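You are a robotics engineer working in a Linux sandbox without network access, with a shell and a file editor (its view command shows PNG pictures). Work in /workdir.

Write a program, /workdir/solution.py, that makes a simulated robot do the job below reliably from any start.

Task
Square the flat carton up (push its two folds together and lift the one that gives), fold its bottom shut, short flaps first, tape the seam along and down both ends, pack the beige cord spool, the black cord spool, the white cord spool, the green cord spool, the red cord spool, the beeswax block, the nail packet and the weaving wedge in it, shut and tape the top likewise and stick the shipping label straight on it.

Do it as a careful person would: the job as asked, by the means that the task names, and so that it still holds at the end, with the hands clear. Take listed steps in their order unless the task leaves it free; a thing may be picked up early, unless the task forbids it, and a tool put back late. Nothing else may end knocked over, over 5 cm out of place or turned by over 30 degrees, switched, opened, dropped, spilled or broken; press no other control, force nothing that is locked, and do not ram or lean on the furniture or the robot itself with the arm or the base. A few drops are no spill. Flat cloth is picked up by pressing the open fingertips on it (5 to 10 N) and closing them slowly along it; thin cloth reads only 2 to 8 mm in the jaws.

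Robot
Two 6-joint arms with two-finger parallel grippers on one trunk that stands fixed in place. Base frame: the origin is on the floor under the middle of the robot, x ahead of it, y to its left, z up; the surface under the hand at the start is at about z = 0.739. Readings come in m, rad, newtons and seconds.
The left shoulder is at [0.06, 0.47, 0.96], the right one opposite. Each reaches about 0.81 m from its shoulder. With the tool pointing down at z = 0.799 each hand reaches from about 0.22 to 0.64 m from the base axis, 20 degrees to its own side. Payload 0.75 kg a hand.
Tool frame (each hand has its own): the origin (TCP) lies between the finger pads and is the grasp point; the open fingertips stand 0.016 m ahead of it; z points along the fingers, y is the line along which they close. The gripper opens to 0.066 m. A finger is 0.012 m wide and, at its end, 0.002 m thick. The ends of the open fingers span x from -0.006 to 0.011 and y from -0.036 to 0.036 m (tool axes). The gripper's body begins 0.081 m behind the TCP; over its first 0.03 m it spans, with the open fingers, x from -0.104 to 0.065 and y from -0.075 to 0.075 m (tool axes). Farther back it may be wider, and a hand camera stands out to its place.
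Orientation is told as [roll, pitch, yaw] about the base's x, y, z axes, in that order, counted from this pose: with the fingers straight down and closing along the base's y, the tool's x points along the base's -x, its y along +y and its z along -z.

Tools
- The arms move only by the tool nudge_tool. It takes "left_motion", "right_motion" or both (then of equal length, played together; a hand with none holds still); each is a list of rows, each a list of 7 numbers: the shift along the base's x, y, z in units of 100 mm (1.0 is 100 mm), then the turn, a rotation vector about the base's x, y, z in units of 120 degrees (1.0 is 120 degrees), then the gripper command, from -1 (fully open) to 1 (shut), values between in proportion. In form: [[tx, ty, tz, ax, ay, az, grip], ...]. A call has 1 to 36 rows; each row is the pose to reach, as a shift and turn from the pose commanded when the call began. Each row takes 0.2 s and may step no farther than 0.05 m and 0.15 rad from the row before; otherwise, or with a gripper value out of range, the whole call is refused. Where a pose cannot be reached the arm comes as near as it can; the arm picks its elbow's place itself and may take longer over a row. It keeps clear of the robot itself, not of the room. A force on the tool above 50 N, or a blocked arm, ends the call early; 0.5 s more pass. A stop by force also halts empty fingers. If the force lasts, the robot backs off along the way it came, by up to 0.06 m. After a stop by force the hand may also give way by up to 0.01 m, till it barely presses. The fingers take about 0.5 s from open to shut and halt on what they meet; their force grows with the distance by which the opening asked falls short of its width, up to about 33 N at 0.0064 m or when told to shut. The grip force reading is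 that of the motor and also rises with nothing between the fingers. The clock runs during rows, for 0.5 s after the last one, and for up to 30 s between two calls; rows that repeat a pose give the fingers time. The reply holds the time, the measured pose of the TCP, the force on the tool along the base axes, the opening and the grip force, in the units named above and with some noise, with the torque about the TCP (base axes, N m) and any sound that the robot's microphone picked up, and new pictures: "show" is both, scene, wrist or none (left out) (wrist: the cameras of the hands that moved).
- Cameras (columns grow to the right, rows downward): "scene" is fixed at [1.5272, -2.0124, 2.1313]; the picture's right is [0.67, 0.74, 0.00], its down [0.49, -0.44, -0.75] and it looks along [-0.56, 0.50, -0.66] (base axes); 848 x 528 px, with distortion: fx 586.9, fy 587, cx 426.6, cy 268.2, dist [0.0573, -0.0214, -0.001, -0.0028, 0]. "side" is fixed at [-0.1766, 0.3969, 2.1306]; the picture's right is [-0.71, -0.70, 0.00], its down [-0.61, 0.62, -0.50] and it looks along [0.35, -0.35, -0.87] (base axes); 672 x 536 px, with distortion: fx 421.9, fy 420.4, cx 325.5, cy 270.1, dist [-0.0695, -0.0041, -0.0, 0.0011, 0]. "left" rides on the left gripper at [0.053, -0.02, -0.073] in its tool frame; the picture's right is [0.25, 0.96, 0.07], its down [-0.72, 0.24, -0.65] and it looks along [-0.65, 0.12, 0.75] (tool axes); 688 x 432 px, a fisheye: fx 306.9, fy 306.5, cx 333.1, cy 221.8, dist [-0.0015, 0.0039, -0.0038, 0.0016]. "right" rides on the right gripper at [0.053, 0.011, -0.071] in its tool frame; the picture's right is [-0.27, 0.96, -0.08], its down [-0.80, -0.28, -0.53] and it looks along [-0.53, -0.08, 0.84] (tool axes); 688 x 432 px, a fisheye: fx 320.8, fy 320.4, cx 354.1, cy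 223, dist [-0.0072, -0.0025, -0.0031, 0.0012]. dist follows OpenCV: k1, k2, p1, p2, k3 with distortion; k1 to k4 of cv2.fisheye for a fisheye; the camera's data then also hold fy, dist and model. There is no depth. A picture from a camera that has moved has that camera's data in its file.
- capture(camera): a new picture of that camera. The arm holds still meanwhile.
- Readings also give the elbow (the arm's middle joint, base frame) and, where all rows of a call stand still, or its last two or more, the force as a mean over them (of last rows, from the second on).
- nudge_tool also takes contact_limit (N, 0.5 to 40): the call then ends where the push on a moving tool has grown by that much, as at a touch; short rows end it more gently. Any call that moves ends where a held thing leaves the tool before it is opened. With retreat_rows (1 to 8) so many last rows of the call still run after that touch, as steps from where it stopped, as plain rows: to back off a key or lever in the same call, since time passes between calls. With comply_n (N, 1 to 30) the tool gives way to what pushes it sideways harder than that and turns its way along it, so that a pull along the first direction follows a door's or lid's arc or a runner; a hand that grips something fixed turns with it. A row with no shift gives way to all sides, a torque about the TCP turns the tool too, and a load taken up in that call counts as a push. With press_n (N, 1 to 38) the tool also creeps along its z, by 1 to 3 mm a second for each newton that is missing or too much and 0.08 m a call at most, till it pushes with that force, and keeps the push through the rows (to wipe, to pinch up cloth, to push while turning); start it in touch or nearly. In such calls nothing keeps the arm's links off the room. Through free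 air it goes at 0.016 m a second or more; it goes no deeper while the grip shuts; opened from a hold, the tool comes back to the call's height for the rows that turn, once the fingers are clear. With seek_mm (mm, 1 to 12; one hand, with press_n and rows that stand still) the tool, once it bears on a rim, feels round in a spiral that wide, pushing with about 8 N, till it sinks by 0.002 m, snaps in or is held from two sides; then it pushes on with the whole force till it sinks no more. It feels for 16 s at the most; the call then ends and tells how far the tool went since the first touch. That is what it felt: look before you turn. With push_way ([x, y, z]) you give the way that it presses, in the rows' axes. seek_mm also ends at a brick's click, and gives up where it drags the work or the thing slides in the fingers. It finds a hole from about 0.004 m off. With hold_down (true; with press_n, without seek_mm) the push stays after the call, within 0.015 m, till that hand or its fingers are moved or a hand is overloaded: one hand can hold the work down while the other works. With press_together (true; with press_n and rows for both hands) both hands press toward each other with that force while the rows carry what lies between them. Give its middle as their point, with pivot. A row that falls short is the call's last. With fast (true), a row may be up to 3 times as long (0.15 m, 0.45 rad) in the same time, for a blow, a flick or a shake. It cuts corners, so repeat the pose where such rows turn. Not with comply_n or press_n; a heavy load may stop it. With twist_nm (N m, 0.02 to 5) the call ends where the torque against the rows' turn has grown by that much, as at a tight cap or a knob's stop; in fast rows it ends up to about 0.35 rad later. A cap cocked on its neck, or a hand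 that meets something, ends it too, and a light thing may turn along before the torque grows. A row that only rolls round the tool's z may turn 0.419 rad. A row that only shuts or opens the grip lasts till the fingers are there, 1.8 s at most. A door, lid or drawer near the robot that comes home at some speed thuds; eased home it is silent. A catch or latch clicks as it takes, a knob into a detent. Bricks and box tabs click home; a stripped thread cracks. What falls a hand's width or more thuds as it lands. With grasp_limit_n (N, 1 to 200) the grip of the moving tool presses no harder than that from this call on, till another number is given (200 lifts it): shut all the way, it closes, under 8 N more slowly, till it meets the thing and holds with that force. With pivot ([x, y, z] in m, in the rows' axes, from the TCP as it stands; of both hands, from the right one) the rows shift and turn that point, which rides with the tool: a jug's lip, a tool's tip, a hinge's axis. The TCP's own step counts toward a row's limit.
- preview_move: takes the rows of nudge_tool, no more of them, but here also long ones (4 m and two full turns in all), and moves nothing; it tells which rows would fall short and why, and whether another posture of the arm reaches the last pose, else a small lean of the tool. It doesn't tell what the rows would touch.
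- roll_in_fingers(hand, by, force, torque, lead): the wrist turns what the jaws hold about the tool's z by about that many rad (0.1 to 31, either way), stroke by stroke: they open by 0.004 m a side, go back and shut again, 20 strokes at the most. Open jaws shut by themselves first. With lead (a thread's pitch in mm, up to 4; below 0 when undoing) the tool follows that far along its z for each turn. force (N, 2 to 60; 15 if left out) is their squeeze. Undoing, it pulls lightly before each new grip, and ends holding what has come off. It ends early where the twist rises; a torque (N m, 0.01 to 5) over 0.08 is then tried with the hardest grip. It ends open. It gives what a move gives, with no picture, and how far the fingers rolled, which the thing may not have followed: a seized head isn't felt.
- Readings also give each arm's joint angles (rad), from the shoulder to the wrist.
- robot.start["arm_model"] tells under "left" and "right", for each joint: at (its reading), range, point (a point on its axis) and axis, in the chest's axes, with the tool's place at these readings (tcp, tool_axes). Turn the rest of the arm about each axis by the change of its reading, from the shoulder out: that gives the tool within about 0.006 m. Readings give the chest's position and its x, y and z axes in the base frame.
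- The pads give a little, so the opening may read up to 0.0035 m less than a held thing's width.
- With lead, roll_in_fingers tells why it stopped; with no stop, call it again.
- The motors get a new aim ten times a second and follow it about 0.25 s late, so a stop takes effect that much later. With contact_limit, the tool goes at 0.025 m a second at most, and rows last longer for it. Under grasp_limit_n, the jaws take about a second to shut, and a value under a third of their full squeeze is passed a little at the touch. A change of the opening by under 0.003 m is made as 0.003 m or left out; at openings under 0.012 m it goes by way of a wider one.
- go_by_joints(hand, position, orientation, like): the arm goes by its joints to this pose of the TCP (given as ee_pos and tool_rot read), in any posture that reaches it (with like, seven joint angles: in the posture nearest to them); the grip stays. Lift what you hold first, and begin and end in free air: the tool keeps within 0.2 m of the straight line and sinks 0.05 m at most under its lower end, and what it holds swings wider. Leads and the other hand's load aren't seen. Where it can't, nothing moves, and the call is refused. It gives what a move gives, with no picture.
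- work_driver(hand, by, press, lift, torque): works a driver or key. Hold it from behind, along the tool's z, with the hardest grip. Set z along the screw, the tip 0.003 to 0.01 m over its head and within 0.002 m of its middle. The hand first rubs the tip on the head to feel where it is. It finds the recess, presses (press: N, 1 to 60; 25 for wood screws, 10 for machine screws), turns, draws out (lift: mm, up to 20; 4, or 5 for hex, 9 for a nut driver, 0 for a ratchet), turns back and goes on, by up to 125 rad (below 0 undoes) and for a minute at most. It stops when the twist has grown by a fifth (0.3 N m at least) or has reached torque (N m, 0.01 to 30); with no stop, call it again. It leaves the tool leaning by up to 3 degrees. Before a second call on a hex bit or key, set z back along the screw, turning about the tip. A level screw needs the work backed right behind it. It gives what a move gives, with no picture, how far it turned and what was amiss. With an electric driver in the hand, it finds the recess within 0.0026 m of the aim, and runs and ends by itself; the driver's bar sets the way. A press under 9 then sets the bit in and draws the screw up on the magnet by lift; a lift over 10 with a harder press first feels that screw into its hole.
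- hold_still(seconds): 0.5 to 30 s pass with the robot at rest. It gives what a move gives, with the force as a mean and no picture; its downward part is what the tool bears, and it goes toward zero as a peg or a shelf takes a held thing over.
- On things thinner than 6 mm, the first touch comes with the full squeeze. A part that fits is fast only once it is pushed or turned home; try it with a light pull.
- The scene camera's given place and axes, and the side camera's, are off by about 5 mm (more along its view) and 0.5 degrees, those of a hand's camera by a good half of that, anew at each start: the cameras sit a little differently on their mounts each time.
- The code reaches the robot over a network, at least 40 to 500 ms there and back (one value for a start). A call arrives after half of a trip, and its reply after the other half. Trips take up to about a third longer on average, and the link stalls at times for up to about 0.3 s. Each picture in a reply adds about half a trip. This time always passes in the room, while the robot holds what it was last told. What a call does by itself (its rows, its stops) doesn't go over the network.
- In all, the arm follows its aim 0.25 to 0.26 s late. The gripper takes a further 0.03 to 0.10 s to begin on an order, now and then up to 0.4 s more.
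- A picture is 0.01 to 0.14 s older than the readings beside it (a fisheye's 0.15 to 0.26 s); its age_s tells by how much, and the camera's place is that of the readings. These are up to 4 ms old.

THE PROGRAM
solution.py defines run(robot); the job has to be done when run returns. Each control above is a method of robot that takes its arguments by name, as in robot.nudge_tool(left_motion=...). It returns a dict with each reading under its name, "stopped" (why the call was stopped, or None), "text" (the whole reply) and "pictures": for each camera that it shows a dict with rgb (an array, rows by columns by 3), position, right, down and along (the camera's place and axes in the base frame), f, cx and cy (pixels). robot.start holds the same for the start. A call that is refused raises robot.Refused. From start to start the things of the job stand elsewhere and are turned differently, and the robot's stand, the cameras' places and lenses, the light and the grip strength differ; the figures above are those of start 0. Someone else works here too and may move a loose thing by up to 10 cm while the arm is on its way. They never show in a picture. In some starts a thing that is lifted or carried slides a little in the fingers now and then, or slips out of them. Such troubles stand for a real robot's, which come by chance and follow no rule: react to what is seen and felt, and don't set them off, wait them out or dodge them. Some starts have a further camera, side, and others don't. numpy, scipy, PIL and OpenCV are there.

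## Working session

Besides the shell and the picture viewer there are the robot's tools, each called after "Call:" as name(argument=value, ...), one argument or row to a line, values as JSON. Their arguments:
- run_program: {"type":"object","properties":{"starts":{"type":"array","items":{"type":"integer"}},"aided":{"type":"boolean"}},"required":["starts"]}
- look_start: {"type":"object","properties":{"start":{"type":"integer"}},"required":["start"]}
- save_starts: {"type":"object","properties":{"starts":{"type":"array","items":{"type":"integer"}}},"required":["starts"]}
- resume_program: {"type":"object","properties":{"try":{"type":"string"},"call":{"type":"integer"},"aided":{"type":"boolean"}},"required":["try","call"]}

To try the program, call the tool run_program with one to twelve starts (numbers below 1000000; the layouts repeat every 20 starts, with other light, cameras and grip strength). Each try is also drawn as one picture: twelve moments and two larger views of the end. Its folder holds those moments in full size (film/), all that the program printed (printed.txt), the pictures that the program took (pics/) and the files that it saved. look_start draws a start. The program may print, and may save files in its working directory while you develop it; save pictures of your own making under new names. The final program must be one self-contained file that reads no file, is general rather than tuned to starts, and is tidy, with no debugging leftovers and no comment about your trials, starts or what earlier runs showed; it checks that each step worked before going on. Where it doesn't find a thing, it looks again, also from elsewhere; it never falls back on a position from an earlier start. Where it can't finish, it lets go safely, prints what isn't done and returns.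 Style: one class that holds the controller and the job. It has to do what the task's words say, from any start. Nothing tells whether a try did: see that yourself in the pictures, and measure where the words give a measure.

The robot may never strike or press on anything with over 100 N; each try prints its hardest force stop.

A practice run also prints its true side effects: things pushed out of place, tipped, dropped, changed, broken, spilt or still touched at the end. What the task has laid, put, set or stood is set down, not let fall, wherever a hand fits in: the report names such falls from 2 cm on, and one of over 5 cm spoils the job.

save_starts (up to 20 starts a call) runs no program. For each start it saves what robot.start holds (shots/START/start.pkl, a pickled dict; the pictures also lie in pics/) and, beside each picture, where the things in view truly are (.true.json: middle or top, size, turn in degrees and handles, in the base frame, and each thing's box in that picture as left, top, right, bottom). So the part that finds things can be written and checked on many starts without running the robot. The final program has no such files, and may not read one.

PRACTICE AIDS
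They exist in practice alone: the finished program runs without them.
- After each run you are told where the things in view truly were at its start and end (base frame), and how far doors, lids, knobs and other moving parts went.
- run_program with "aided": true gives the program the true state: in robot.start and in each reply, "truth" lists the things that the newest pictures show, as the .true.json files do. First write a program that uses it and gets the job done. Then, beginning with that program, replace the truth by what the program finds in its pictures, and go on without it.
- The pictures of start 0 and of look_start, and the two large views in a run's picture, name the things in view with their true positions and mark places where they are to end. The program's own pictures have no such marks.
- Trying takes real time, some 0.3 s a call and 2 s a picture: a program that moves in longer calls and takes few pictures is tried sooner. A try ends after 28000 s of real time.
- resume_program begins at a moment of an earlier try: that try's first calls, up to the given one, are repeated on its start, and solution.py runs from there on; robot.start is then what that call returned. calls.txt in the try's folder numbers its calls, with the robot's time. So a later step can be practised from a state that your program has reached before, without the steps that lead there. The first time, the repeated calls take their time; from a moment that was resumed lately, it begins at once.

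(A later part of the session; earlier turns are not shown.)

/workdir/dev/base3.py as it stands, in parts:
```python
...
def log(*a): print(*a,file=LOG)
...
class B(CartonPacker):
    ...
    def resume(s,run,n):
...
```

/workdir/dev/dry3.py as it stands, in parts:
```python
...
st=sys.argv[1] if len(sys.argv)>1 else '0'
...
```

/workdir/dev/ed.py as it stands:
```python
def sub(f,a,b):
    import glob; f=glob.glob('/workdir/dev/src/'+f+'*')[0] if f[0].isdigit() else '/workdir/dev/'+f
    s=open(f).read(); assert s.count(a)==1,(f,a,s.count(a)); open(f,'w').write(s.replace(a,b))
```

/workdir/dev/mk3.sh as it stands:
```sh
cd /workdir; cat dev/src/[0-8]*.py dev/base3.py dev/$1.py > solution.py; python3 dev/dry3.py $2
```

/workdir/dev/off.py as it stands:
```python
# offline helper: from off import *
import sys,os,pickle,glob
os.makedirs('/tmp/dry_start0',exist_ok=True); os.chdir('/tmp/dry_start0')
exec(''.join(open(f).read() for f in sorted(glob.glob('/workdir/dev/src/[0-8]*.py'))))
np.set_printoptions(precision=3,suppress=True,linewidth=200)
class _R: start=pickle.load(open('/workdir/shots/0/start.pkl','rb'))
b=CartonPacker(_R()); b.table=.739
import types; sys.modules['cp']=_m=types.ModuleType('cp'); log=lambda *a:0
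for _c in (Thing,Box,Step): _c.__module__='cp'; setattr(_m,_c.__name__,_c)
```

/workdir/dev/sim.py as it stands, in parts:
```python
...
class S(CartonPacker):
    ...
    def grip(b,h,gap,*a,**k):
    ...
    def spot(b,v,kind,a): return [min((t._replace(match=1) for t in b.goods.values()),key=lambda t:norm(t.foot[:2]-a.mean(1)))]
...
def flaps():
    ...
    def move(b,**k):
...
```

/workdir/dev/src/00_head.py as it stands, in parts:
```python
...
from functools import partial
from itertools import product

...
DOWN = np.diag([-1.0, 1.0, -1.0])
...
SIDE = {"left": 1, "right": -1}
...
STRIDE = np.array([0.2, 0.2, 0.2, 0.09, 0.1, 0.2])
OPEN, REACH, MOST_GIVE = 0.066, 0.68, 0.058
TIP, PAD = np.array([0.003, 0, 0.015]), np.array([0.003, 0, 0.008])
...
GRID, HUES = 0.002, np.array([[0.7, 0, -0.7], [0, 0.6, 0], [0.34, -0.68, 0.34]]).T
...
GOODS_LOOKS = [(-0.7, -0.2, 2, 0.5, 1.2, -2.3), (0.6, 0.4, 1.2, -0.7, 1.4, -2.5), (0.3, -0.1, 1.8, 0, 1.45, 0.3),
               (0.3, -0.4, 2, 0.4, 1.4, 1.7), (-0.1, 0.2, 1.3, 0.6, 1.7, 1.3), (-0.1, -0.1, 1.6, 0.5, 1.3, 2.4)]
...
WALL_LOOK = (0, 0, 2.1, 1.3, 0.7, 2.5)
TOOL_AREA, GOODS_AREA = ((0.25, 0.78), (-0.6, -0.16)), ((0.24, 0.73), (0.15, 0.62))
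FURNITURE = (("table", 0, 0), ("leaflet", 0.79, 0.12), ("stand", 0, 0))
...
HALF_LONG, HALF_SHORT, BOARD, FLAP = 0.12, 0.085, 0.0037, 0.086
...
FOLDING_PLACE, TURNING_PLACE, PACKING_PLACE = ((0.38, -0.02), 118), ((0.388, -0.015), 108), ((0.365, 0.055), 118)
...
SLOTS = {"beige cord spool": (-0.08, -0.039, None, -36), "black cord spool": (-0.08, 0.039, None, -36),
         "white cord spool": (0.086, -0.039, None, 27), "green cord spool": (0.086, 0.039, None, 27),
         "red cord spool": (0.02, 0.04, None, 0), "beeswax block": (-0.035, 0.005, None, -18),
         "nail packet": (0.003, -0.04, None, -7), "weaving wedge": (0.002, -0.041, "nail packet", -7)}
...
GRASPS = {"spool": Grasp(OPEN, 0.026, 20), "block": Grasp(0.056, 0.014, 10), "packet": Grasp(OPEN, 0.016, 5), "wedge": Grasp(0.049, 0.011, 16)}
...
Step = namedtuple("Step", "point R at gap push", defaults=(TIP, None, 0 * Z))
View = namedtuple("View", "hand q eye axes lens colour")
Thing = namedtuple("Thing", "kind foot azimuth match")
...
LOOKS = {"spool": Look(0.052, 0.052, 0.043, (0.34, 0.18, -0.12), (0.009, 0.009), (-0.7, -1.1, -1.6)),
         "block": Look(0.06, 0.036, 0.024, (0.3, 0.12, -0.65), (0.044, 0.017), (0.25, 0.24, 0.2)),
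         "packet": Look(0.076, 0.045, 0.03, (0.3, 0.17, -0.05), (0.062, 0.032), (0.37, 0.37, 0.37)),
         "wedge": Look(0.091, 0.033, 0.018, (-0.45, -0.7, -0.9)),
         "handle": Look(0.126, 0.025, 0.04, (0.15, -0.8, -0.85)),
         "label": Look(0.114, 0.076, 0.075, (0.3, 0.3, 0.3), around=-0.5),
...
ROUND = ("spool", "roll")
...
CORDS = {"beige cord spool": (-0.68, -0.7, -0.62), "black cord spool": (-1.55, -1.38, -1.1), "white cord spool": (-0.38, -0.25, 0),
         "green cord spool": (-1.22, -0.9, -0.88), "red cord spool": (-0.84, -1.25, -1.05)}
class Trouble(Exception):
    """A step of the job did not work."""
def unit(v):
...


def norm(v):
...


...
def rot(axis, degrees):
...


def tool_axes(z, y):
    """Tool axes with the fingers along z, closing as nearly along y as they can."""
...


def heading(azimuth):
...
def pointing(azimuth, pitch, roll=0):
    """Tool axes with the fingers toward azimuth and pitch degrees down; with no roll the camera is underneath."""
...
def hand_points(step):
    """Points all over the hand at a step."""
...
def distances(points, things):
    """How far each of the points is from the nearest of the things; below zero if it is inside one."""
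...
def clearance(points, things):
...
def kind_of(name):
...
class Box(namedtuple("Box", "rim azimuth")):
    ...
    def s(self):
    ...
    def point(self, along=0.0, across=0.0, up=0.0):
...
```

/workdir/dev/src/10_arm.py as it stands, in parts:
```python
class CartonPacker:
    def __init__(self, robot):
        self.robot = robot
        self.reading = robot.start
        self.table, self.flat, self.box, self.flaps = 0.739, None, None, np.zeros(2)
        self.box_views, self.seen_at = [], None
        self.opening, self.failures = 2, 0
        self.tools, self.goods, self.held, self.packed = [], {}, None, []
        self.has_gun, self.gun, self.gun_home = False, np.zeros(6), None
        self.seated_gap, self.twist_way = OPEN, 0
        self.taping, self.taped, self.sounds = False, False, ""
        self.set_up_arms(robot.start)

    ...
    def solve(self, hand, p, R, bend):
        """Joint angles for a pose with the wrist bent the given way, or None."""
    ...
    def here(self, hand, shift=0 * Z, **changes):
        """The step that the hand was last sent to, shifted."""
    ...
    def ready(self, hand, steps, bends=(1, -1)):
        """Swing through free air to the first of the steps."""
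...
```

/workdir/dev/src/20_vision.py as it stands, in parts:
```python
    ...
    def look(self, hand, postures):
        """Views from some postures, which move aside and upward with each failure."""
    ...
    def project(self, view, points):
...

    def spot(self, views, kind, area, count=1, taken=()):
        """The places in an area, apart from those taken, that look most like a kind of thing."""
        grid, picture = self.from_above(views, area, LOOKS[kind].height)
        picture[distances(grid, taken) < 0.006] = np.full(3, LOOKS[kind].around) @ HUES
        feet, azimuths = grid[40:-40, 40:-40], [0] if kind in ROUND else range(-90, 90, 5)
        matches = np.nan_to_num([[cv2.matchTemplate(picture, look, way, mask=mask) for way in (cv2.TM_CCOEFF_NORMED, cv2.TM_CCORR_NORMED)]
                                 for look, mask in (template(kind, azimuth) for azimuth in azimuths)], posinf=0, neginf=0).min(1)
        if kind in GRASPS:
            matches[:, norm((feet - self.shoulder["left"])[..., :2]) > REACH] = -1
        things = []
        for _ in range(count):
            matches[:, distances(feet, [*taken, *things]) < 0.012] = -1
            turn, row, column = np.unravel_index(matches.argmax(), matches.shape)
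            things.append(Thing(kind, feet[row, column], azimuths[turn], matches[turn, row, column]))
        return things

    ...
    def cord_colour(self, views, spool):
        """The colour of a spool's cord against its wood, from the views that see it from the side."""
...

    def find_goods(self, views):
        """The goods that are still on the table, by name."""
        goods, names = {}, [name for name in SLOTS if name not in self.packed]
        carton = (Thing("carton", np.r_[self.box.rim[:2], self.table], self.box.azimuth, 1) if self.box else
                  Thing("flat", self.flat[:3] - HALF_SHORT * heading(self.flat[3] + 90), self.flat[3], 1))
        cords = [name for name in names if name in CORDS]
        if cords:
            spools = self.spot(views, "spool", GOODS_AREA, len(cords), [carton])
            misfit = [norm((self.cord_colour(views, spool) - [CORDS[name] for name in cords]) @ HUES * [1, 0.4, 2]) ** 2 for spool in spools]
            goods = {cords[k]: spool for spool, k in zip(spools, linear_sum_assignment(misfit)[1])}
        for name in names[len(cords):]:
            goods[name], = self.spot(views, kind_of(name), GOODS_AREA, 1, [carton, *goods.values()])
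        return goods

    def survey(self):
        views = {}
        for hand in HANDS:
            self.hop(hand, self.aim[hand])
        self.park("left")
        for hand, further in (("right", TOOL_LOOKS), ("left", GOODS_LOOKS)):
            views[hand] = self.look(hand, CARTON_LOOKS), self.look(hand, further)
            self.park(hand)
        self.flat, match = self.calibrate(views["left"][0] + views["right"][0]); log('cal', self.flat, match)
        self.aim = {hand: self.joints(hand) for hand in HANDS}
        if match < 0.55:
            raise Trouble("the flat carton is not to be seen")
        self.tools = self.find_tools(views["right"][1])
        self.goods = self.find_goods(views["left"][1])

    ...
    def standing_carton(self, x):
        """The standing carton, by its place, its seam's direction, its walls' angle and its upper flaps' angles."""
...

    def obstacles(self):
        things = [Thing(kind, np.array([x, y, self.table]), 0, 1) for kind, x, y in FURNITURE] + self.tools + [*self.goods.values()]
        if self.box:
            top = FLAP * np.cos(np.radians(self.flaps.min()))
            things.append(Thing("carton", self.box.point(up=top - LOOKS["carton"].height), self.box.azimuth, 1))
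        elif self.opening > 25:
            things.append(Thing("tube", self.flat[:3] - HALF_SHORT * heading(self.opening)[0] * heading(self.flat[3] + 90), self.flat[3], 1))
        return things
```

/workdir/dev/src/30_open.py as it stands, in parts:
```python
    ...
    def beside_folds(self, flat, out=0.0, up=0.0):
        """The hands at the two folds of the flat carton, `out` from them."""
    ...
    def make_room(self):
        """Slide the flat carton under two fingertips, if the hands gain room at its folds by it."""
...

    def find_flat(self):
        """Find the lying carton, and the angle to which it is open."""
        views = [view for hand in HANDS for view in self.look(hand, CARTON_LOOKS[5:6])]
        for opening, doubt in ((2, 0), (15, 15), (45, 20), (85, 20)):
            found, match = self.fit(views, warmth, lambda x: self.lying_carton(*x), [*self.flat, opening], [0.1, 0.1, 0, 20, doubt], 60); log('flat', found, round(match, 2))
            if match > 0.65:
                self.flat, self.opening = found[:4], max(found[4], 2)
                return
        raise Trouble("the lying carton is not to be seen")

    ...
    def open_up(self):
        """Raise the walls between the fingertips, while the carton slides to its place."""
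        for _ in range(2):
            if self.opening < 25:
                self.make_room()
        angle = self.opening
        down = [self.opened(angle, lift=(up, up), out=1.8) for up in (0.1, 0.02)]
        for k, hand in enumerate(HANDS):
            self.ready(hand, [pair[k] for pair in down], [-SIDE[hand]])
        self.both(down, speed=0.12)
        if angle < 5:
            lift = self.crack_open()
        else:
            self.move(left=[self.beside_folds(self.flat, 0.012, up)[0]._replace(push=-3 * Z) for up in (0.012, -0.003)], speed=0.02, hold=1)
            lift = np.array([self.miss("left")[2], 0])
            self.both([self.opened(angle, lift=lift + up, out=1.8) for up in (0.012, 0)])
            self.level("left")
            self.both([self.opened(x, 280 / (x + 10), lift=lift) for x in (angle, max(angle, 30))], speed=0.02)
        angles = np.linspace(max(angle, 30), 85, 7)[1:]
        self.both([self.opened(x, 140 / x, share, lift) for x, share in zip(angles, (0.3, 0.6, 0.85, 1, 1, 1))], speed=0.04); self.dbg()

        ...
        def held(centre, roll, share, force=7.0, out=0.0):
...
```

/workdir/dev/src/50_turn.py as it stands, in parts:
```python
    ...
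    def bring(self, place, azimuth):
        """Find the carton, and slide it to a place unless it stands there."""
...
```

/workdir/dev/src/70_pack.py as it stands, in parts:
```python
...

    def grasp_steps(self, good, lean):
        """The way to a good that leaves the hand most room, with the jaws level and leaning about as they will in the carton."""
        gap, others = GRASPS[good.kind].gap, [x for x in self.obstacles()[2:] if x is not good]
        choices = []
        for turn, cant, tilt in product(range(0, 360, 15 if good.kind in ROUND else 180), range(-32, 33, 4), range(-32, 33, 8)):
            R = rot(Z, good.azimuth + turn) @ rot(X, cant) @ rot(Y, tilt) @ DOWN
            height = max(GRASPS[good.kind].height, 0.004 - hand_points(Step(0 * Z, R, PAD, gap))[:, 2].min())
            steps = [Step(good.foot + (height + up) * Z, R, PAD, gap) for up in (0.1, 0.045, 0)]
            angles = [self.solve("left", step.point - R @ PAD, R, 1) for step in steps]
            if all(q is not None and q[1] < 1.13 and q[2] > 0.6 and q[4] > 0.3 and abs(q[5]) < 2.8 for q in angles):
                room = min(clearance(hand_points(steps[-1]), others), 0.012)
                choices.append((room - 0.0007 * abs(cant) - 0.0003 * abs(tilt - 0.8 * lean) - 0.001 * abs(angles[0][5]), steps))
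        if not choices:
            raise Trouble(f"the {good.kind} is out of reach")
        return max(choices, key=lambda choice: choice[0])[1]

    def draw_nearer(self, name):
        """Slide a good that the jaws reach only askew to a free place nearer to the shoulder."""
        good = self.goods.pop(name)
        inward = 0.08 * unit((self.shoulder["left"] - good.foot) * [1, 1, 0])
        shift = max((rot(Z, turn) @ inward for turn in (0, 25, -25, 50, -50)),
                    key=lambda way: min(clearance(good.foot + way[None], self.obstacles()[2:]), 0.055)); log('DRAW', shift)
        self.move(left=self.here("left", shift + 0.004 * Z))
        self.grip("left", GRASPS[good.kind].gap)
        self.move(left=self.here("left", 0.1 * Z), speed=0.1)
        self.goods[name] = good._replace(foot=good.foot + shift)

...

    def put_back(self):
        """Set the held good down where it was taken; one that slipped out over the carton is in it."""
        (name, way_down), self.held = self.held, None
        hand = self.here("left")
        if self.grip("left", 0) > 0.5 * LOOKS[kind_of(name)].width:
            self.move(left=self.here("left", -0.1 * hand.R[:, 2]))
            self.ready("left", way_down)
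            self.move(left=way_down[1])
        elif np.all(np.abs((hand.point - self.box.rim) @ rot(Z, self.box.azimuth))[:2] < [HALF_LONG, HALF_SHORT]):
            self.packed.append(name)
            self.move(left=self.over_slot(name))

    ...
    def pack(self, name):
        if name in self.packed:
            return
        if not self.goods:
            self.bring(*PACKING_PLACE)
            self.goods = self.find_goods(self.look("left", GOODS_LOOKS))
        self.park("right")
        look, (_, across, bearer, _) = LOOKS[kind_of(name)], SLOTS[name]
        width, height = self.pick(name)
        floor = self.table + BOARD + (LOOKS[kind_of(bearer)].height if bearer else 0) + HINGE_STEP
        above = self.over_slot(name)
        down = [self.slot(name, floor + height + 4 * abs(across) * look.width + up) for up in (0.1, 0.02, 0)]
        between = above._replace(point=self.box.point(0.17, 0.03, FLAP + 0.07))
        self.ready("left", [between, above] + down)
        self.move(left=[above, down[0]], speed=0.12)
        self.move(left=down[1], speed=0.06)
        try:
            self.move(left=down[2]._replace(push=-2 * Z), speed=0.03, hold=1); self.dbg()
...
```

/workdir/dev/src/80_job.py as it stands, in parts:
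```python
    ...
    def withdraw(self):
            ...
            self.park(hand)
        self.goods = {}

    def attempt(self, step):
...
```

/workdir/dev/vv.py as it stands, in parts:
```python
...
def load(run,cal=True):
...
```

```bash
cd /workdir && python3 - <<'E'
import sys; sys.path.insert(0,'/workdir/dev')
from ed import sub
sub('30','pointing(flat[3] - 45 * SIDE[hand], 68)','pointing(flat[3] - 45 * SIDE[hand], 82)')
E
cat > dev/h2.py <<'E'
def exp(b):
    if b.dry: return
    b.resume('088_start46',90); b.make_room()
E
sh dev/mk3.sh h2 0 | tail -1
cat > dev/gs.py <<'E'
# dataset of goods views -> /tmp/gs/*.pkl
import sys,re; sys.path.insert(0,'/workdir/dev')
from vv import *
os.makedirs('/tmp/gs',exist_ok=True); seen=set()
for f in sorted(glob.glob('/workdir/runs/[01]*_start*/log.pkl'))[::-1]:
    run=f.split('/')[-2]; st=run.split('start')[1]
    if run<'068' or not st.isdigit() or st in seen or 'STEP 5' not in open(f[:-3]+'txt').read() or 'STEP 0' not in open(f[:-3]+'txt').read(): continue
    seen.add(st)
    if glob.glob(f'/tmp/gs/{run}*'): continue
    b,V,T=load(run); L=pickle.load(open(f,'rb'))[0]; S=pickle.load(open(f[:-7]+'state.pkl','rb'))
    for i in range(len(V)-5):
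        if all(v is not None and v.hand=='left' and np.abs(v.q-q).max()<.25 for v,q in zip(V[i:i+6],GOODS_LOOKS)):
            t=L[i+5][1]['time']; s=next(s for n,s in sorted(S.items()) if s['reading']['time']>=t and s['flat'] is not None); T={}
            for k in range(i,i+6): T.update(b.TT[k])
            pickle.dump(dict(S=dict(offset=b.offset,mount=b.mount,table=b.table,flat=s['flat'],packed=s['packed'],box=s['box']),V=[tuple(v) for v in V[i:i+6]],T=T),open(f'/tmp/gs/{run}_{i:03d}.pkl','wb'))
E
(python3 dev/gs.py > /tmp/gs.log 2>&1 &) ; nproc
```

```text
2
```

Call:
resume_program(
  try="088_start46",
  call=90,
  aided=true,
)

```text
start 46: the program ran to its end; ended at 230 s after 12 calls; force stops 0; side effects: none; picture: runs/095_start46/film.png
truly, at the start (base frame, m): flat carton middle [0.43, 0.1, 0.745], turned -98.0 degrees; beige cord spool middle [0.445, 0.257, 0.766], turned -73.0 degrees; flat carton inside top [0.386, 0.106, 0.832], turned -98.0 degrees; black cord spool middle [0.634, 0.379, 0.766], turned -57.0 degrees; white cord spool middle [0.326, 0.384, 0.766], turned -23.0 degrees; green cord spool middle [0.354, 0.302, 0.766], turned 70.0 degrees; red cord spool middle [0.39, 0.479, 0.766], turned 118.0 degrees; beeswax block middle [0.536, 0.261, 0.755], turned -103.0 degrees; nail packet middle [0.502, 0.405, 0.759], turned -1.0 degrees; weaving wedge middle [0.615, 0.241, 0.754], turned -91.0 degrees; shipping label middle [0.483, -0.301, 0.818], turned -101.0 degrees; flat carton back bottom flap middle [0.314, -0.056, 0.755], turned to 0.0 degrees (shut 90.0, open 0.0); flat carton front bottom flap middle [0.337, 0.113, 0.745], turned to 0.0 degrees (shut 90.0, open 0.0); flat carton left bottom flap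 middle [0.345, 0.147, 0.752], turned to 0.0 degrees (shut 90.0, open 0.0); flat carton back wall middle [0.407, -0.068, 0.755], turned to 178.0 degrees (shut 90.0, open 0.0); flat carton left wall middle [0.434, 0.135, 0.752], turned to 2.0 degrees (shut 90.0, open 0.0)
truly, at the end (base frame, m): flat carton middle [0.424, 0.098, 0.745], turned -97.0 degrees; beige cord spool middle [0.445, 0.257, 0.766], turned -73.0 degrees; flat carton inside top [0.38, 0.104, 0.832], turned -97.0 degrees; black cord spool middle [0.634, 0.379, 0.766], turned -57.0 degrees; white cord spool middle [0.326, 0.384, 0.766], turned -23.0 degrees; green cord spool middle [0.354, 0.302, 0.766], turned 70.0 degrees; red cord spool middle [0.39, 0.479, 0.766], turned 118.0 degrees; beeswax block middle [0.536, 0.261, 0.755], turned -103.0 degrees; nail packet middle [0.502, 0.405, 0.759], turned -1.0 degrees; weaving wedge middle [0.615, 0.241, 0.754], turned -91.0 degrees; shipping label middle [0.483, -0.301, 0.818], turned -101.0 degrees; label feeder middle [0.509, -0.306, 0.781], turned -101.0 degrees; flat carton left bottom flap middle [0.339, 0.144, 0.752], turned to 0.3 degrees (shut 90.0, open 0.0); flat carton left wall middle [0.428, 0.133, 0.752], turned to 2.0 degrees (shut 90.0, open 0.0); flat carton front bottom flap middle [0.331, 0.11, 0.745], turned to 0.0 degrees (shut 90.0, open 0.0); flat carton right wall middle [0.399, -0.106, 0.748], turned to 2.0 degrees (shut 90.0, open 0.0)
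truly, parts that move: flat carton back bottom flap turns from 90 (shut) to 0 (open) degrees: 0 at the start, 0 to 0 on the way, 0 at the end; flat carton front bottom flap turns from 90 (shut) to 0 (open) degrees: 0 at the start, 0 to 0 on the way, 0 at the end; flat carton left bottom flap turns from 90 (shut) to 0 (open) degrees: 0 at the start, 0 to 0.3 on the way, 0.3 at the end; flat carton back wall turns from 90 (shut) to 0 (open) degrees: 178 at the start, 178 to 178 on the way, 178 at the end; flat carton left wall turns from 90 (shut) to 0 (open) degrees: 2 at the start, 2 to 2 on the way, 2 at the end; flat carton back top flap turns from 90 (shut) to 0 (open) degrees: 0 at the start, 0 to 0 on the way, 0 at the end; flat carton front top flap turns from 90 (shut) to 0 (open) degrees: 0 at the start, 0 to 0 on the way, 0 at the end; flat carton left top flap turns from 90 (shut) to 0 (open) degrees: 0 at the start, 0 to 0 on the way, 0 at the end
```

```bash
cd /workdir; cat runs/095_start46/log.txt | cut -c1-120; cat /tmp/gs.log; ls /tmp/gs | wc -l; cat > /tmp/rm.py <<'E'
import sys; sys.path.insert(0,'/workdir/dev')
from off import *
seen=set()
for f in sorted(glob.glob('/workdir/runs/0[6789]*/state.pkl'))[::-1]:
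    run=f.split('/')[3]
    if run<'068' or 'STEP 0' not in open(f[:-9]+'log.txt').read(): continue
    st=int(run.split('start')[1])
    if st in seen: continue
    seen.add(st); S=pickle.load(open(f,'rb')); s=next(s for n,s in sorted(S.items()) if s['goods']); b.__dict__.update(s)
    o=[]
    for d in (0,-.03,.03):
        fl=b.flat+np.r_[d*heading(b.flat[3]),0]
        o.append([int(1000*min(.03,clearance(hand_points(x),b.tools+[*b.goods.values()]))) for x in b.beside_folds(fl,.012)])
    L=[l for l in open(f[:-9]+'log.txt') if l.startswith('room')]
    if min(o[0])<4: print(st%20,run[:3],st,b.flat[[0,1,3]].round(2),*o,[round(float(l.split()[-1])*1000) for l in L[:2]])
E
python3 /tmp/rm.py | sort -n
```

```text
room [ 0.37   0.085  0.743 -0.   ] 0.004799999999999999 -0.0195888524363454
#94 L740 l [7 4 0] r [ 1 -1  0] 0 [0.38, 0.104, 0.832] -97.0 bW=178 lW=2
#95 L741 l [-2  2 -3] r [-4 -4 -6] 0 [0.38, 0.104, 0.832] -97.0 bW=178 lW=2
flat [ 0.423  0.103  0.743 -6.527  2.   ] 0.93
END 102
52
4 089 44 [  0.46   0.08 -17.63] [3, 30] [11, 30] [-1, 30] [-1, 4]
6 069 26 [ 0.43  0.11 -7.04] [-16, 7] [-15, 7] [-8, -12] [5]
6 088 46 [ 0.43  0.1  -7.06] [-17, 7] [-15, 7] [-8, -12] [-20, -15]
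6 091 66 [ 0.43  0.11 -6.8 ] [-15, 7] [-13, 7] [-8, -12] [-17, 1]
```

```bash
cd /workdir && python3 - <<'E'
import sys; sys.path.insert(0,'/workdir/dev')
from ed import sub
sub('30','pointing(flat[3] - 45 * SIDE[hand], 82)','pointing(flat[3] - 45 * SIDE[hand], 68)')
E
cat > dev/gt.py <<'E'
# true/false match stats on /tmp/gs
import sys; sys.path.insert(0,'/workdir/dev')
from off import *
import off
off.REACH=.76; off.GOODS_AREA=((0.24,0.8),(0.15,0.62))
R=[]
for f in sorted(glob.glob('/tmp/gs/*.pkl'))[int(sys.argv[1])::2]:
    d=pickle.load(open(f,'rb')); b.__dict__.update(d['S']); vs=[View(*v) for v in d['V']]; T=d['T']; sp=CartonPacker.spot
    names=[n for n in SLOTS if n not in b.packed]
    if any(n not in T for n in names): continue
    carton=(Thing("carton", np.r_[b.box.rim[:2], b.table], b.box.azimuth, 1) if b.box else Thing("flat", b.flat[:3] - HALF_SHORT * heading(b.flat[3] + 90), b.flat[3], 1))
    taken=[carton]
    for kind in GRASPS:
        ns=[n for n in names if kind_of(n)==kind]
        if not ns: continue
        for t in b.spot(vs,kind,off.GOODS_AREA,len(ns)+2,taken):
            m=min(names,key=lambda k:norm(T[k]['centre'][:2]-t.foot[:2])); e=norm(T[m]['centre'][:2]-t.foot[:2]); ok=e<.025 and kind_of(m)==kind
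            R.append((f[8:-4],kind,'true' if ok else 'good' if e<.04 else 'leaflet' if 'leaflet' in T and t.foot[0]>T['leaflet']['centre'][0]-.125 and t.foot[1]<T['leaflet']['centre'][1]+.26 else 'edge' if t.foot[0]<.27 or t.foot[1]>.56 else 'other',t.match,*t.foot[:2],bool(b.box)))
            if ok: taken=taken+[t]
pickle.dump(R,open('/tmp/gt%s.pkl'%sys.argv[1],'wb'))
E
sleep 20; ls /tmp/gs | wc -l; export OMP_NUM_THREADS=1; time (python3 dev/gt.py 0 & python3 dev/gt.py 1; wait); cat > dev/gu.py <<'E'
import pickle,numpy as np
R=sum((pickle.load(open(f'/tmp/gt{k}.pkl','rb')) for k in(0,1)),[])
for kind in('spool','block','packet','wedge'):
    for c in('true','good','leaflet','edge','other'):
        m=np.sort([r[3] for r in R if r[1]==kind and r[2]==c])
        if len(m): print(kind,c,len(m),(100*(m[:6] if c=='true' else m[::-1][:6])).round().astype(int),'med %.0f'%(100*np.median(m)))
E
python3 dev/gu.py
```

```text
52
spool true 200 [53 53 58 59 61 62] med 86
spool good 66 [48 47 45 45 44 44] med 39
spool leaflet 1 [27] med 27
spool edge 15 [39 38 38 37 37 37] med 36
spool other 2 [68 30] med 49
block true 44 [56 61 72 73 73 74] med 86
block good 27 [45 45 43 42 42 42] med 40
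block edge 41 [52 51 51 50 49 48] med 43
block other 29 [49 48 48 48 47 47] med 45
packet true 49 [62 67 71 72 73 74] med 85
packet leaflet 7 [57 50 48 45 44 44] med 45
packet edge 13 [44 43 42 41 41 41] med 40
packet other 78 [60 60 59 59 58 58] med 47
wedge true 52 [56 57 58 59 60 62] med 74
wedge good 6 [44 43 43 43 42 41] med 43
wedge leaflet 25 [61 60 59 59 58 58] med 54
wedge edge 24 [47 46 45 45 45 44] med 42
wedge other 49 [59 59 59 58 56 51] med 45
real	2m57.765s
user	5m42.393s
sys	0m2.696s
```

```bash
cd /workdir && cat >> dev/gu.py <<'E'
M=[]
for k in sorted({r[:2] for r in R}):
    r=[x for x in R if x[:2]==k]; t=[x for x in r if x[2]=='true']; f=[x for x in r if x[2]!='true']
    if t and f:
        t=min(t,key=lambda x:x[3]); f=max(f,key=lambda x:x[3]); M.append((t[3]-f[3],'%s %s t%.0f (%.2f,%.2f) f%.0f %s (%.2f,%.2f)'%(k[0][9:],k[1],t[3]*100,*t[4:6],f[3]*100,f[2],*f[4:6])))
    elif not t: print('NONE',k)
for m in sorted(M)[:14]: print(m[1])
E
python3 dev/gu.py | tail -15
```

```text
NONE ('068_start7_144', 'block')
7_116 spool t61 (0.35,0.30) f68 other (0.39,0.35)
44_020 wedge t56 (0.64,0.26) f58 leaflet (0.72,0.17)
44_089 wedge t59 (0.64,0.26) f58 other (0.72,0.17)
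49_020 wedge t65 (0.54,0.33) f56 leaflet (0.75,0.28)
46_119 spool t53 (0.44,0.31) f44 good (0.52,0.28)
46_108 spool t53 (0.44,0.31) f44 good (0.53,0.28)
34_020 wedge t57 (0.59,0.30) f47 other (0.50,0.42)
21_092 packet t71 (0.54,0.47) f58 other (0.34,0.28)
34_073 wedge t58 (0.59,0.30) f45 other (0.50,0.42)
7_097 packet t73 (0.68,0.35) f59 other (0.55,0.17)
7_116 packet t75 (0.68,0.35) f60 other (0.55,0.17)
23_020 wedge t77 (0.51,0.28) f61 leaflet (0.78,0.26)
66_020 wedge t60 (0.60,0.26) f44 edge (0.54,0.61)
34_096 wedge t62 (0.60,0.30) f45 edge (0.63,0.56)
```

```bash
cd /workdir && cp -r dev/src dev/old/src_v3 && python3 - <<'E'
import sys; sys.path.insert(0,'/workdir/dev')
from ed import sub
sub('00','((0.24, 0.73), (0.15, 0.62))','((0.24, 0.8), (0.13, 0.62))')
sub('20','''    def spot(self, views, kind, area, count=1, taken=()):
        """The places in an area, apart from those taken, that look most like a kind of thing."""''','''    def spot(self, views, kind, area, count=1, taken=(), doubt=lambda kind, feet: 0):
        """The places in an area, apart from those taken, that look most like a kind of thing."""''')
sub('20','''        if kind in GRASPS:
            matches[:, norm((feet - self.shoulder["left"])[..., :2]) > REACH] = -1
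''','''        matches -= doubt(kind, feet)
''')
s=open('/workdir/dev/src/20_vision.py').read()
a=s.index('    def find_goods(self, views):'); c=s.index('    def survey(self):')
sub('20',s[a:c],'''    def stretch(self, points):
        """How far out from the left shoulder points lie."""
        return norm((points - self.shoulder["left"])[..., :2])

    def find_goods(self, views):
        """Find the goods that are still on the table; they are likelier within reach, and near where they were last seen."""
        def doubt(kind, feet):
            before = [self.goods[name] for name in names if name in self.goods and kind_of(name) == kind]
            return 0.1 * (self.stretch(feet) > REACH) + 0.15 * bool(before) * (distances(feet, before) > 0.1)

        goods, names = {}, [name for name in SLOTS if name not in self.packed]
        for view in views if self.box else ():
            for face in np.int32(self.project(view, self.standing_carton([*self.box.rim[:2], self.box.azimuth, 90, 0, 0, 0, 0]))):
                cv2.fillPoly(view.colour, [face], [np.nan] * 3)
        cords = [name for name in names if name in CORDS]
        if cords:
            spools = self.spot(views, "spool", GOODS_AREA, len(cords), self.carton(), doubt)
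            misfit = [norm((self.cord_colour(views, spool) - [CORDS[name] for name in cords]) @ HUES * [1, 0.4, 2]) ** 2 for spool in spools]
            goods = {cords[k]: spool for spool, k in zip(spools, linear_sum_assignment(misfit)[1])}
        for name in names[len(cords):]:
            goods[name], = self.spot(views, kind_of(name), GOODS_AREA, 1, [*self.carton(), *goods.values()], doubt)
        self.goods, self.goods_in_doubt = goods, False

''')
sub('20','self.goods = self.find_goods(views["left"][1])','self.find_goods(views["left"][1])')
s=open('/workdir/dev/src/20_vision.py').read()
sub('20',s[s.index('    def obstacles(self):'):],'''    def carton(self):
        """The room that the carton takes, as a list of things."""
        if self.box:
            top = FLAP * np.cos(np.radians(self.flaps.min()))
            return [Thing("carton", self.box.point(up=top - LOOKS["carton"].height), self.box.azimuth, 1)]
        if self.flat is None:
            return []
        middle = self.flat[:3] - HALF_SHORT * heading(self.opening)[0] * heading(self.flat[3] + 90)
        return [Thing("tube" if self.opening > 25 else "flat", middle, self.flat[3], 1)]

    def obstacles(self):
        furniture = [Thing(kind, np.array([x, y, self.table]), 0, 1) for kind, x, y in FURNITURE]
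        return furniture + self.tools + [*self.goods.values()] + self.carton()
''')
sub('00','''        self.tools, self.goods, self.held, self.packed = [], {}, None, []
''','''        self.tools, self.goods, self.goods_in_doubt = [], {}, True
        self.held, self.packed = None, []
''')
sub('80','        self.goods = {}\n','        self.goods_in_doubt = True\n')
sub('70','''        if not self.goods:
            self.bring(*PACKING_PLACE)
            self.goods = self.find_goods(self.look("left", GOODS_LOOKS))''','''        if self.goods_in_doubt:
            self.bring(*PACKING_PLACE)
            self.find_goods(self.look("left", GOODS_LOOKS))''')
s=open('/workdir/dev/src/70_pack.py').read()
a=s.index('    def grasp_steps('); c=s.index('    def put_back(')
sub('70',s[a:c],'''    def grasp_steps(self, good, lean):
        """The way to a good that leaves the hand most room, with the jaws level and leaning about as they will in the carton."""
        others, far = [x for x in self.obstacles()[2:] if x is not good], self.stretch(good.foot) > FAR
        skews = range(-30, 31, 15) if far and good.kind not in ROUND else [0]
        tilts = range(-56, 57, 8) if far else range(-32, 33, 8)
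        choices = []
        for turn, skew, cant, tilt in product(range(0, 360, 15 if good.kind in ROUND else 180), skews, range(-32, 33, 4), tilts):
            R = rot(Z, good.azimuth + turn + skew) @ rot(X, cant) @ rot(Y, tilt) @ DOWN
            gap = min(GRASPS[good.kind].gap + abs(skew) / 3000, OPEN)
            height = max(GRASPS[good.kind].height - 0.004 * far, 0.004 - hand_points(Step(0 * Z, R, PAD, gap))[:, 2].min())
            steps = [Step(good.foot + (height + up) * Z, R, PAD, gap) for up in (0.1, 0.045, 0)]
            angles = (self.solve("left", step.point - R @ PAD, R, 1) for step in steps[::-1])
            angles = [*takewhile(lambda q: q is not None and q[1] < 1.13 and q[2] > 0.6 and q[4] > 0.3 and abs(q[5]) < 2.8, angles)]
            if len(angles) == 3:
                room = min(clearance(hand_points(steps[-1]), others), 0.012)
                choices.append((room - 0.0007 * abs(cant) - 0.0003 * (abs(tilt - 0.8 * lean) + abs(skew)) - 0.001 * abs(angles[2][5]), steps, (skew, cant, tilt, round(height*1000), angles[0].round(2))))
        if not choices:
            raise Trouble(f"the {good.kind} is out of reach")
        self.choice = max(choices, key=lambda choice: choice[0])[2]
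        return max(choices, key=lambda choice: choice[0])[1]

'''+s[s.index('    def draw_nearer('):c])
sub('00','OPEN, REACH, MOST_GIVE = 0.066, 0.68, 0.058','OPEN, FAR, REACH, MOST_GIVE = 0.066, 0.63, 0.68, 0.058')
sub('00','from itertools import product','from itertools import product, takewhile')
E
cat > /tmp/mc.py <<'E'
import sys; sys.path.insert(0,'/workdir/dev')
from off import *
print(b.range['left'].T)
for kind in('packet','wedge','spool'):
  for r in(.64,.67,.70,.73):
    o=[]
    for az in ((0,30,60,90,120,150) if kind!='spool' else (0,)):
        g=Thing(kind,np.array([.06+r,.47,.739]),az,1)
        try: b.grasp_steps(g,-7); o.append('%d,%d,%d,h%d'%b.choice[:4])
        except Trouble: o.append('--')
    print(kind,r,*o,sep='  ')
E
python3 /tmp/mc.py
```

```text
[[-3.054 -1.815  0.035 -3.054 -1.833 -3.054]
 [ 3.054  1.222  3.107  3.054  2.199  3.054]]Traceback (most recent call last):
  File "<stdin>", line 53, in <module>
  File "/workdir/dev/ed.py", line 3, in sub
    s=open(f).read(); assert s.count(a)==1,(f,a,s.count(a)); open(f,'w').write(s.replace(a,b))
                             ^^^^^^^^^^^^^
AssertionError: ('/workdir/dev/src/00_head.py', '        self.tools, self.goods, self.held, self.packed = [], {}, None, []\n', 0)
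Traceback (most recent call last):
  File "/tmp/mc.py", line 9, in <module>
    try: b.grasp_steps(g,-7); o.append('%d,%d,%d,h%d'%b.choice[:4])
                                                      ^^^^^^^^
AttributeError: 'CartonPacker' object has no attribute 'choice'
```

```bash
cd /workdir && python3 - <<'E'
import sys; sys.path.insert(0,'/workdir/dev')
from ed import sub
sub('10','''        self.tools, self.goods, self.held, self.packed = [], {}, None, []
''','''        self.tools, self.goods, self.goods_in_doubt = [], {}, True
        self.held, self.packed = None, []
''')
sub('80','        self.goods = {}\n','        self.goods_in_doubt = True\n')
sub('70','''        if not self.goods:
            self.bring(*PACKING_PLACE)
            self.goods = self.find_goods(self.look("left", GOODS_LOOKS))''','''        if self.goods_in_doubt:
            self.bring(*PACKING_PLACE)
            self.find_goods(self.look("left", GOODS_LOOKS))''')
s=open('/workdir/dev/src/70_pack.py').read()
a=s.index('    def grasp_steps('); c=s.index('    def put_back(')
sub('70',s[a:c],'''    def grasp_steps(self, good, lean):
        """The way to a good that leaves the hand most room, with the jaws level and leaning about as they will in the carton."""
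        others, far = [x for x in self.obstacles()[2:] if x is not good], self.stretch(good.foot) > FAR
        skews = range(-30, 31, 15) if far and good.kind not in ROUND else [0]
        tilts = range(-56, 57, 8) if far else range(-32, 33, 8)
        choices = []
        for turn, skew, cant, tilt in product(range(0, 360, 15 if good.kind in ROUND else 180), skews, range(-32, 33, 4), tilts):
            R = rot(Z, good.azimuth + turn + skew) @ rot(X, cant) @ rot(Y, tilt) @ DOWN
            gap = min(GRASPS[good.kind].gap + abs(skew) / 3000, OPEN)
            height = max(GRASPS[good.kind].height - 0.004 * far, 0.004 - hand_points(Step(0 * Z, R, PAD, gap))[:, 2].min())
            steps = [Step(good.foot + (height + up) * Z, R, PAD, gap) for up in (0.1, 0.045, 0)]
            angles = (self.solve("left", step.point - R @ PAD, R, 1) for step in steps[::-1])
            angles = [*takewhile(lambda q: q is not None and q[1] < 1.13 and q[2] > 0.6 and q[4] > 0.3 and abs(q[5]) < 2.8, angles)]
            if len(angles) == 3:
                room = min(clearance(hand_points(steps[-1]), others), 0.012)
                choices.append((room - 0.0007 * abs(cant) - 0.0003 * (abs(tilt - 0.8 * lean) + abs(skew)) - 0.001 * abs(angles[2][5]), steps, (skew, cant, tilt, round(height*1000), angles[0].round(2))))
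        if not choices:
            raise Trouble(f"the {good.kind} is out of reach")
        self.choice = max(choices, key=lambda choice: choice[0])[2]
        return max(choices, key=lambda choice: choice[0])[1]

'''+s[s.index('    def draw_nearer('):c])
sub('00','OPEN, REACH, MOST_GIVE = 0.066, 0.68, 0.058','OPEN, FAR, REACH, MOST_GIVE = 0.066, 0.63, 0.68, 0.058')
sub('00','from itertools import product','from itertools import product, takewhile')
E
python3 /tmp/mc.py; grep -B2 -A1 DRAW runs/09[12]*/log.txt runs/089*/log.txt | grep -v '^--' | sed 's/.*log.txt.//' | cut -c1-90 | head -24
```

```text
[[-3.054 -1.815  0.035 -3.054 -1.833 -3.054]
 [ 3.054  1.222  3.107  3.054  2.199  3.054]]
packet  0.64  0,0,-24,h12  0,0,-24,h12  0,-8,-24,h17  0,16,-8,h21  0,8,-24,h17  0,0,-24,h12
packet  0.67  0,0,-32,h13  0,0,-40,h13  0,-20,-16,h24  0,24,0,h25  0,20,-16,h24  0,0,-40,h13
packet  0.7  0,0,-40,h13  -15,0,-48,h12  0,-32,-16,h29  30,32,-16,h29  0,32,-16,h29  15,0,-48,h12
packet  0.73  0,-24,56,h44  -30,-24,56,h44  --  --  --  30,-24,56,h44
wedge  0.64  0,0,-24,h12  0,0,-24,h12  0,-8,-24,h16  0,16,-8,h19  0,8,-24,h16  0,0,-24,h12
wedge  0.67  0,0,-32,h13  0,0,-40,h13  0,-20,-16,h21  0,28,-8,h23  0,20,-16,h21  0,0,-40,h13
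wedge  0.7  0,0,-40,h13  -15,0,-48,h12  -30,-8,-48,h17  30,32,-24,h28  30,8,-48,h17  15,0,-48,h12
wedge  0.73  0,-24,56,h44  -30,-24,56,h44  --  --  --  30,-24,56,h44
spool  0.64  0,0,-24,h22
spool  0.67  0,0,-32,h22
spool  0.7  0,0,-40,h22
spool  0.73  0,-24,56,h44
weaving wedge [0.638 0.19  0.742] 0.74 [0.004 0.002 0.   ] 0.71
width 0.0288
DRAW [-0.072  0.035  0.   ]
weaving wedge [0.566 0.225 0.742] 0.74 [-0.004 -0.002  0.   ] 0.77
beeswax block [0.692 0.44  0.731] 0.56 [0.004 0.    0.   ] 0.69
width 0.0391
DRAW [-0.08   0.004  0.   ]
beeswax block [0.612 0.444 0.731] 0.56 [ 0.002 -0.002  0.   ] 0.77
nail packet [0.672 0.354 0.743] 0.86 [0.002 0.002 0.   ] 0.71
width 0.0453
DRAW [-0.079  0.015  0.   ]
nail packet [0.593 0.369 0.743] 0.86 [ 0.    -0.002  0.   ] 0.72
weaving wedge [0.63  0.238 0.743] 0.69 [ 0.008 -0.004  0.   ] 0.68
width 0.0288
DRAW [-0.074  0.03   0.   ]
weaving wedge [0.556 0.268 0.743] 0.69 [0.002 0.    0.   ] 0.75
weaving wedge [0.642 0.19  0.742] 0.76 [0. 0. 0.] 0.71
width 0.03
DRAW [-0.072  0.035  0.   ]
weaving wedge [0.57  0.225 0.742] 0.76 [-0.002 -0.     0.   ] 0.78
```

```bash
cd /workdir && python3 - <<'E'
import sys; sys.path.insert(0,'/workdir/dev')
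from ed import sub
s=open('/workdir/dev/src/70_pack.py').read()
a=s.index('    def grasp_steps('); c=s.index('    def put_back(')
sub('70',s[a:c],'''    def grasp_steps(self, good, lean):
        """The way to a good that leaves the hand most room, with the jaws level and leaning about as they will in the carton."""
        def wrist_roll(step):
            q = self.solve("left", step.point - step.R @ PAD, step.R, 1)
            return abs(q[5]) if q is not None and q[1] < 1.13 and q[2] > 0.6 and q[4] > (0.2 if far else 0.3) else np.inf

        others, far = [x for x in self.obstacles()[2:] if x is not good], self.stretch(good.foot) > FAR
        turns, skews = (range(0, 360, 15), [0]) if good.kind in ROUND else ((0, 180), range(-30, 31, 10) if far else [0])
        cants, tilts = (range(-16, 17, 4), range(-52, 33, 4)) if far else (range(-32, 33, 4), range(-32, 33, 8))
        choices = []
        for turn, skew, cant, tilt in product(turns, skews, cants, tilts):
            R = rot(Z, good.azimuth + turn + skew) @ rot(X, cant) @ rot(Y, tilt) @ DOWN
            gap = min(GRASPS[good.kind].gap + abs(skew) / 3000, OPEN)
            height = max(GRASPS[good.kind].height, 0.004 - hand_points(Step(0 * Z, R, PAD, gap))[:, 2].min())
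            steps = [Step(good.foot + (height + up) * Z, R, PAD, gap) for up in (0.1, 0.045, 0)]
            if all(wrist_roll(step) < 2.8 for step in steps):
                room = min(clearance(hand_points(steps[-1]), others), 0.012)
                choices.append((room - 0.0007 * abs(cant) - 0.0003 * (abs(tilt - 0.8 * lean) + abs(skew)) - 0.001 * wrist_roll(steps[0]), steps)); log.__dict__[id(steps)] = skew, cant, tilt, height * 1000
        return max(choices, key=lambda choice: choice[0])[1] if choices else None

    def seize(self, name, grasp):
        """Shut the jaws on a good; gives its width."""
        good = self.goods[name]; log('grasp', log.__dict__[id(grasp)])
        self.ready("left", grasp, [1])
        self.move(left=grasp[1], speed=0.1)
        seen, = self.spot([self.view("left")], good.kind, good.foot[:2, None] + [-0.02, 0.02]); log(name, good.foot, good.azimuth, round(good.match, 2), seen.foot - good.foot, round(seen.match, 2), self.T.get(name, {}).get('centre'), self.T.get(name, {}).get('yaw'))
        if seen.match < 0.4 or norm(seen.foot - good.foot) > 0.012:
            if not self.failures:
                raise Trouble(f"the {name} is not where it was")
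            seen = good
        self.move(left=[step._replace(point=step.point + 0.7 * (seen.foot - good.foot)) for step in grasp[1:]]); self.dbg()
        width = self.grip("left", 0, hold=6, grasp_limit_n=GRASPS[good.kind].squeeze); log('width', width)
        if not 0.7 < width / LOOKS[good.kind].width < 1.38:
            raise Trouble(f"the fingers missed the {name}")
        return width

    def slide_good(self, name, way):
        """Slide the good in the jaws about this way, to where it has most room, and find it anew."""
        good = self.goods[name]
        others = [x for x in self.obstacles()[2:] if x is not good]
        way = max((rot(Z, turn) @ way for turn in (0, 25, -25, 50, -50)),
                  key=lambda way: min(clearance(good.foot + np.outer([0.6, 1], way), others), 0.055)); log('DRAW', way)
        self.move(left=self.here("left", way + 0.004 * Z))
        self.goods[name] = good._replace(foot=good.foot + way)
        self.grip("left", min(OPEN, self.reading["left_finger_gap"] + 0.02))
        self.move(left=self.here("left", 0.1 * Z), speed=0.1)
        self.find_goods(self.look("left", GOODS_LOOKS))

    def turn_good(self, good):
        """Push the farther end of a good away, so that the jaws can reach round its nearer one, and find it anew."""
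        out = unit((good.foot - self.shoulder["left"]) * [1, 1, 0])
        along, across = (way * np.sign(way @ out) for way in rot(Z, good.azimuth).T[:2])
        length, width = LOOKS[good.kind][:2]
        end = good.foot + (length / 2 - 0.014) * along - width / 2 * across + 0.01 * Z
        steps = [Step(end + deep * across - max(deep, 0) / 4 * along + up * Z, tool_axes(out - Z, np.cross(Z, out)), gap=0)
                 for deep, up in ((-0.02, 0.09), (-0.014, 0), (0.35 * length, 0), (0, 0.01), (-0.02, 0.09))]; log('TURN', good.foot, good.azimuth)
        self.ready("left", steps, [1])
        self.move(left=steps[1:], speed=0.04)
        self.find_goods(self.look("left", GOODS_LOOKS))

    def pick(self, name):
        """Lift a good, after bringing it to where the jaws reach it squarely; gives its width and how high up it is held."""
        for _ in range(5):
            good = self.goods[name]
            if good.match < 0.4:
                raise Trouble(f"the {name} is not to be seen")
            grasp, stretch = self.grasp_steps(good, SLOTS[name][3]), self.stretch(good.foot)
            if grasp:
                width = self.seize(name, grasp)
                if stretch < (0.56 if abs(grasp[2].R[2, 1]) > 0.1 else FAR):
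                    break
                self.slide_good(name, max(0.08, stretch - 0.58) * unit((self.shoulder["left"] - good.foot) * [1, 1, 0]))
            elif good.kind not in ROUND and stretch > FAR:
                self.turn_good(good)
        else:
            raise Trouble(f"the {name} is out of reach")
        self.held = name, [step._replace(gap=None) for step in (grasp[0], self.here("left"))]
        self.move(left=self.held[1][0], speed=0.08, hold=2)
        if not 0.7 * width < self.reading["left_finger_gap"] < 1.28 * LOOKS[good.kind].width:
            raise Trouble(f"the {name} did not come up squarely")
        return width, grasp[2].point[2] - good.foot[2]

''')
sub('00','from itertools import product, takewhile','from itertools import product')
sub('30','''    def find_flat(self):''','''    def clear_fold(self):
        """Slide aside the goods that still stand in the left hand's way."""
        for name in list(self.goods):
            if clearance(hand_points(self.beside_folds(self.flat, 0.012)[0]), [self.goods[name]]) < -0.004:
                grasp = self.grasp_steps(self.goods[name], 0)
                if grasp:
                    self.seize(name, grasp)
                    self.slide_good(name, 0.05 * heading(self.flat[3] + 90))

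    def find_flat(self):''')
sub('30','''        angle = self.opening
        down''','''        self.clear_fold()
        angle = self.opening
        down''')
E
sed -i "s/try: b.grasp_steps(g,-7); o.append('%d,%d,%d,h%d'%b.choice\[:4\])/try: o.append('%d,%d,%d,h%d'%log.__dict__[id(b.grasp_steps(g,-7))])/; s/except Trouble/except KeyError/; s/(.64,.67,.70,.73)/(.64,.67,.70,.715,.73)/; s/(0,30,60,90,120,150)/(0,30,45,60,75,90)/; s/'packet','wedge'/'packet'/; /^print(b.range/d" /tmp/mc.py; time python3 /tmp/mc.py
```

```text
packet  0.64  0,0,-16,h16  0,0,-20,h16  0,0,-28,h16  0,-8,-20,h17  0,-16,-4,h20  0,16,-4,h20
packet  0.67  0,0,-28,h16  0,0,-36,h16  -10,0,-36,h16  -30,0,-36,h16  -20,-16,-24,h21  30,16,-28,h21
packet  0.7  0,0,-40,h16  -10,0,-44,h16  -30,0,-44,h16  -30,-8,-48,h17  --  --
packet  0.715  0,0,-48,h16  -20,0,-52,h16  -30,-4,-52,h16  --  --  --
packet  0.73  --  --  --  --  --  --
spool  0.64  0,0,-20,h26
spool  0.67  0,0,-28,h26
spool  0.7  0,0,-40,h26
spool  0.715  0,0,-44,h26
spool  0.73  --
real	0m11.140s
user	0m10.998s
sys	0m0.067s
```

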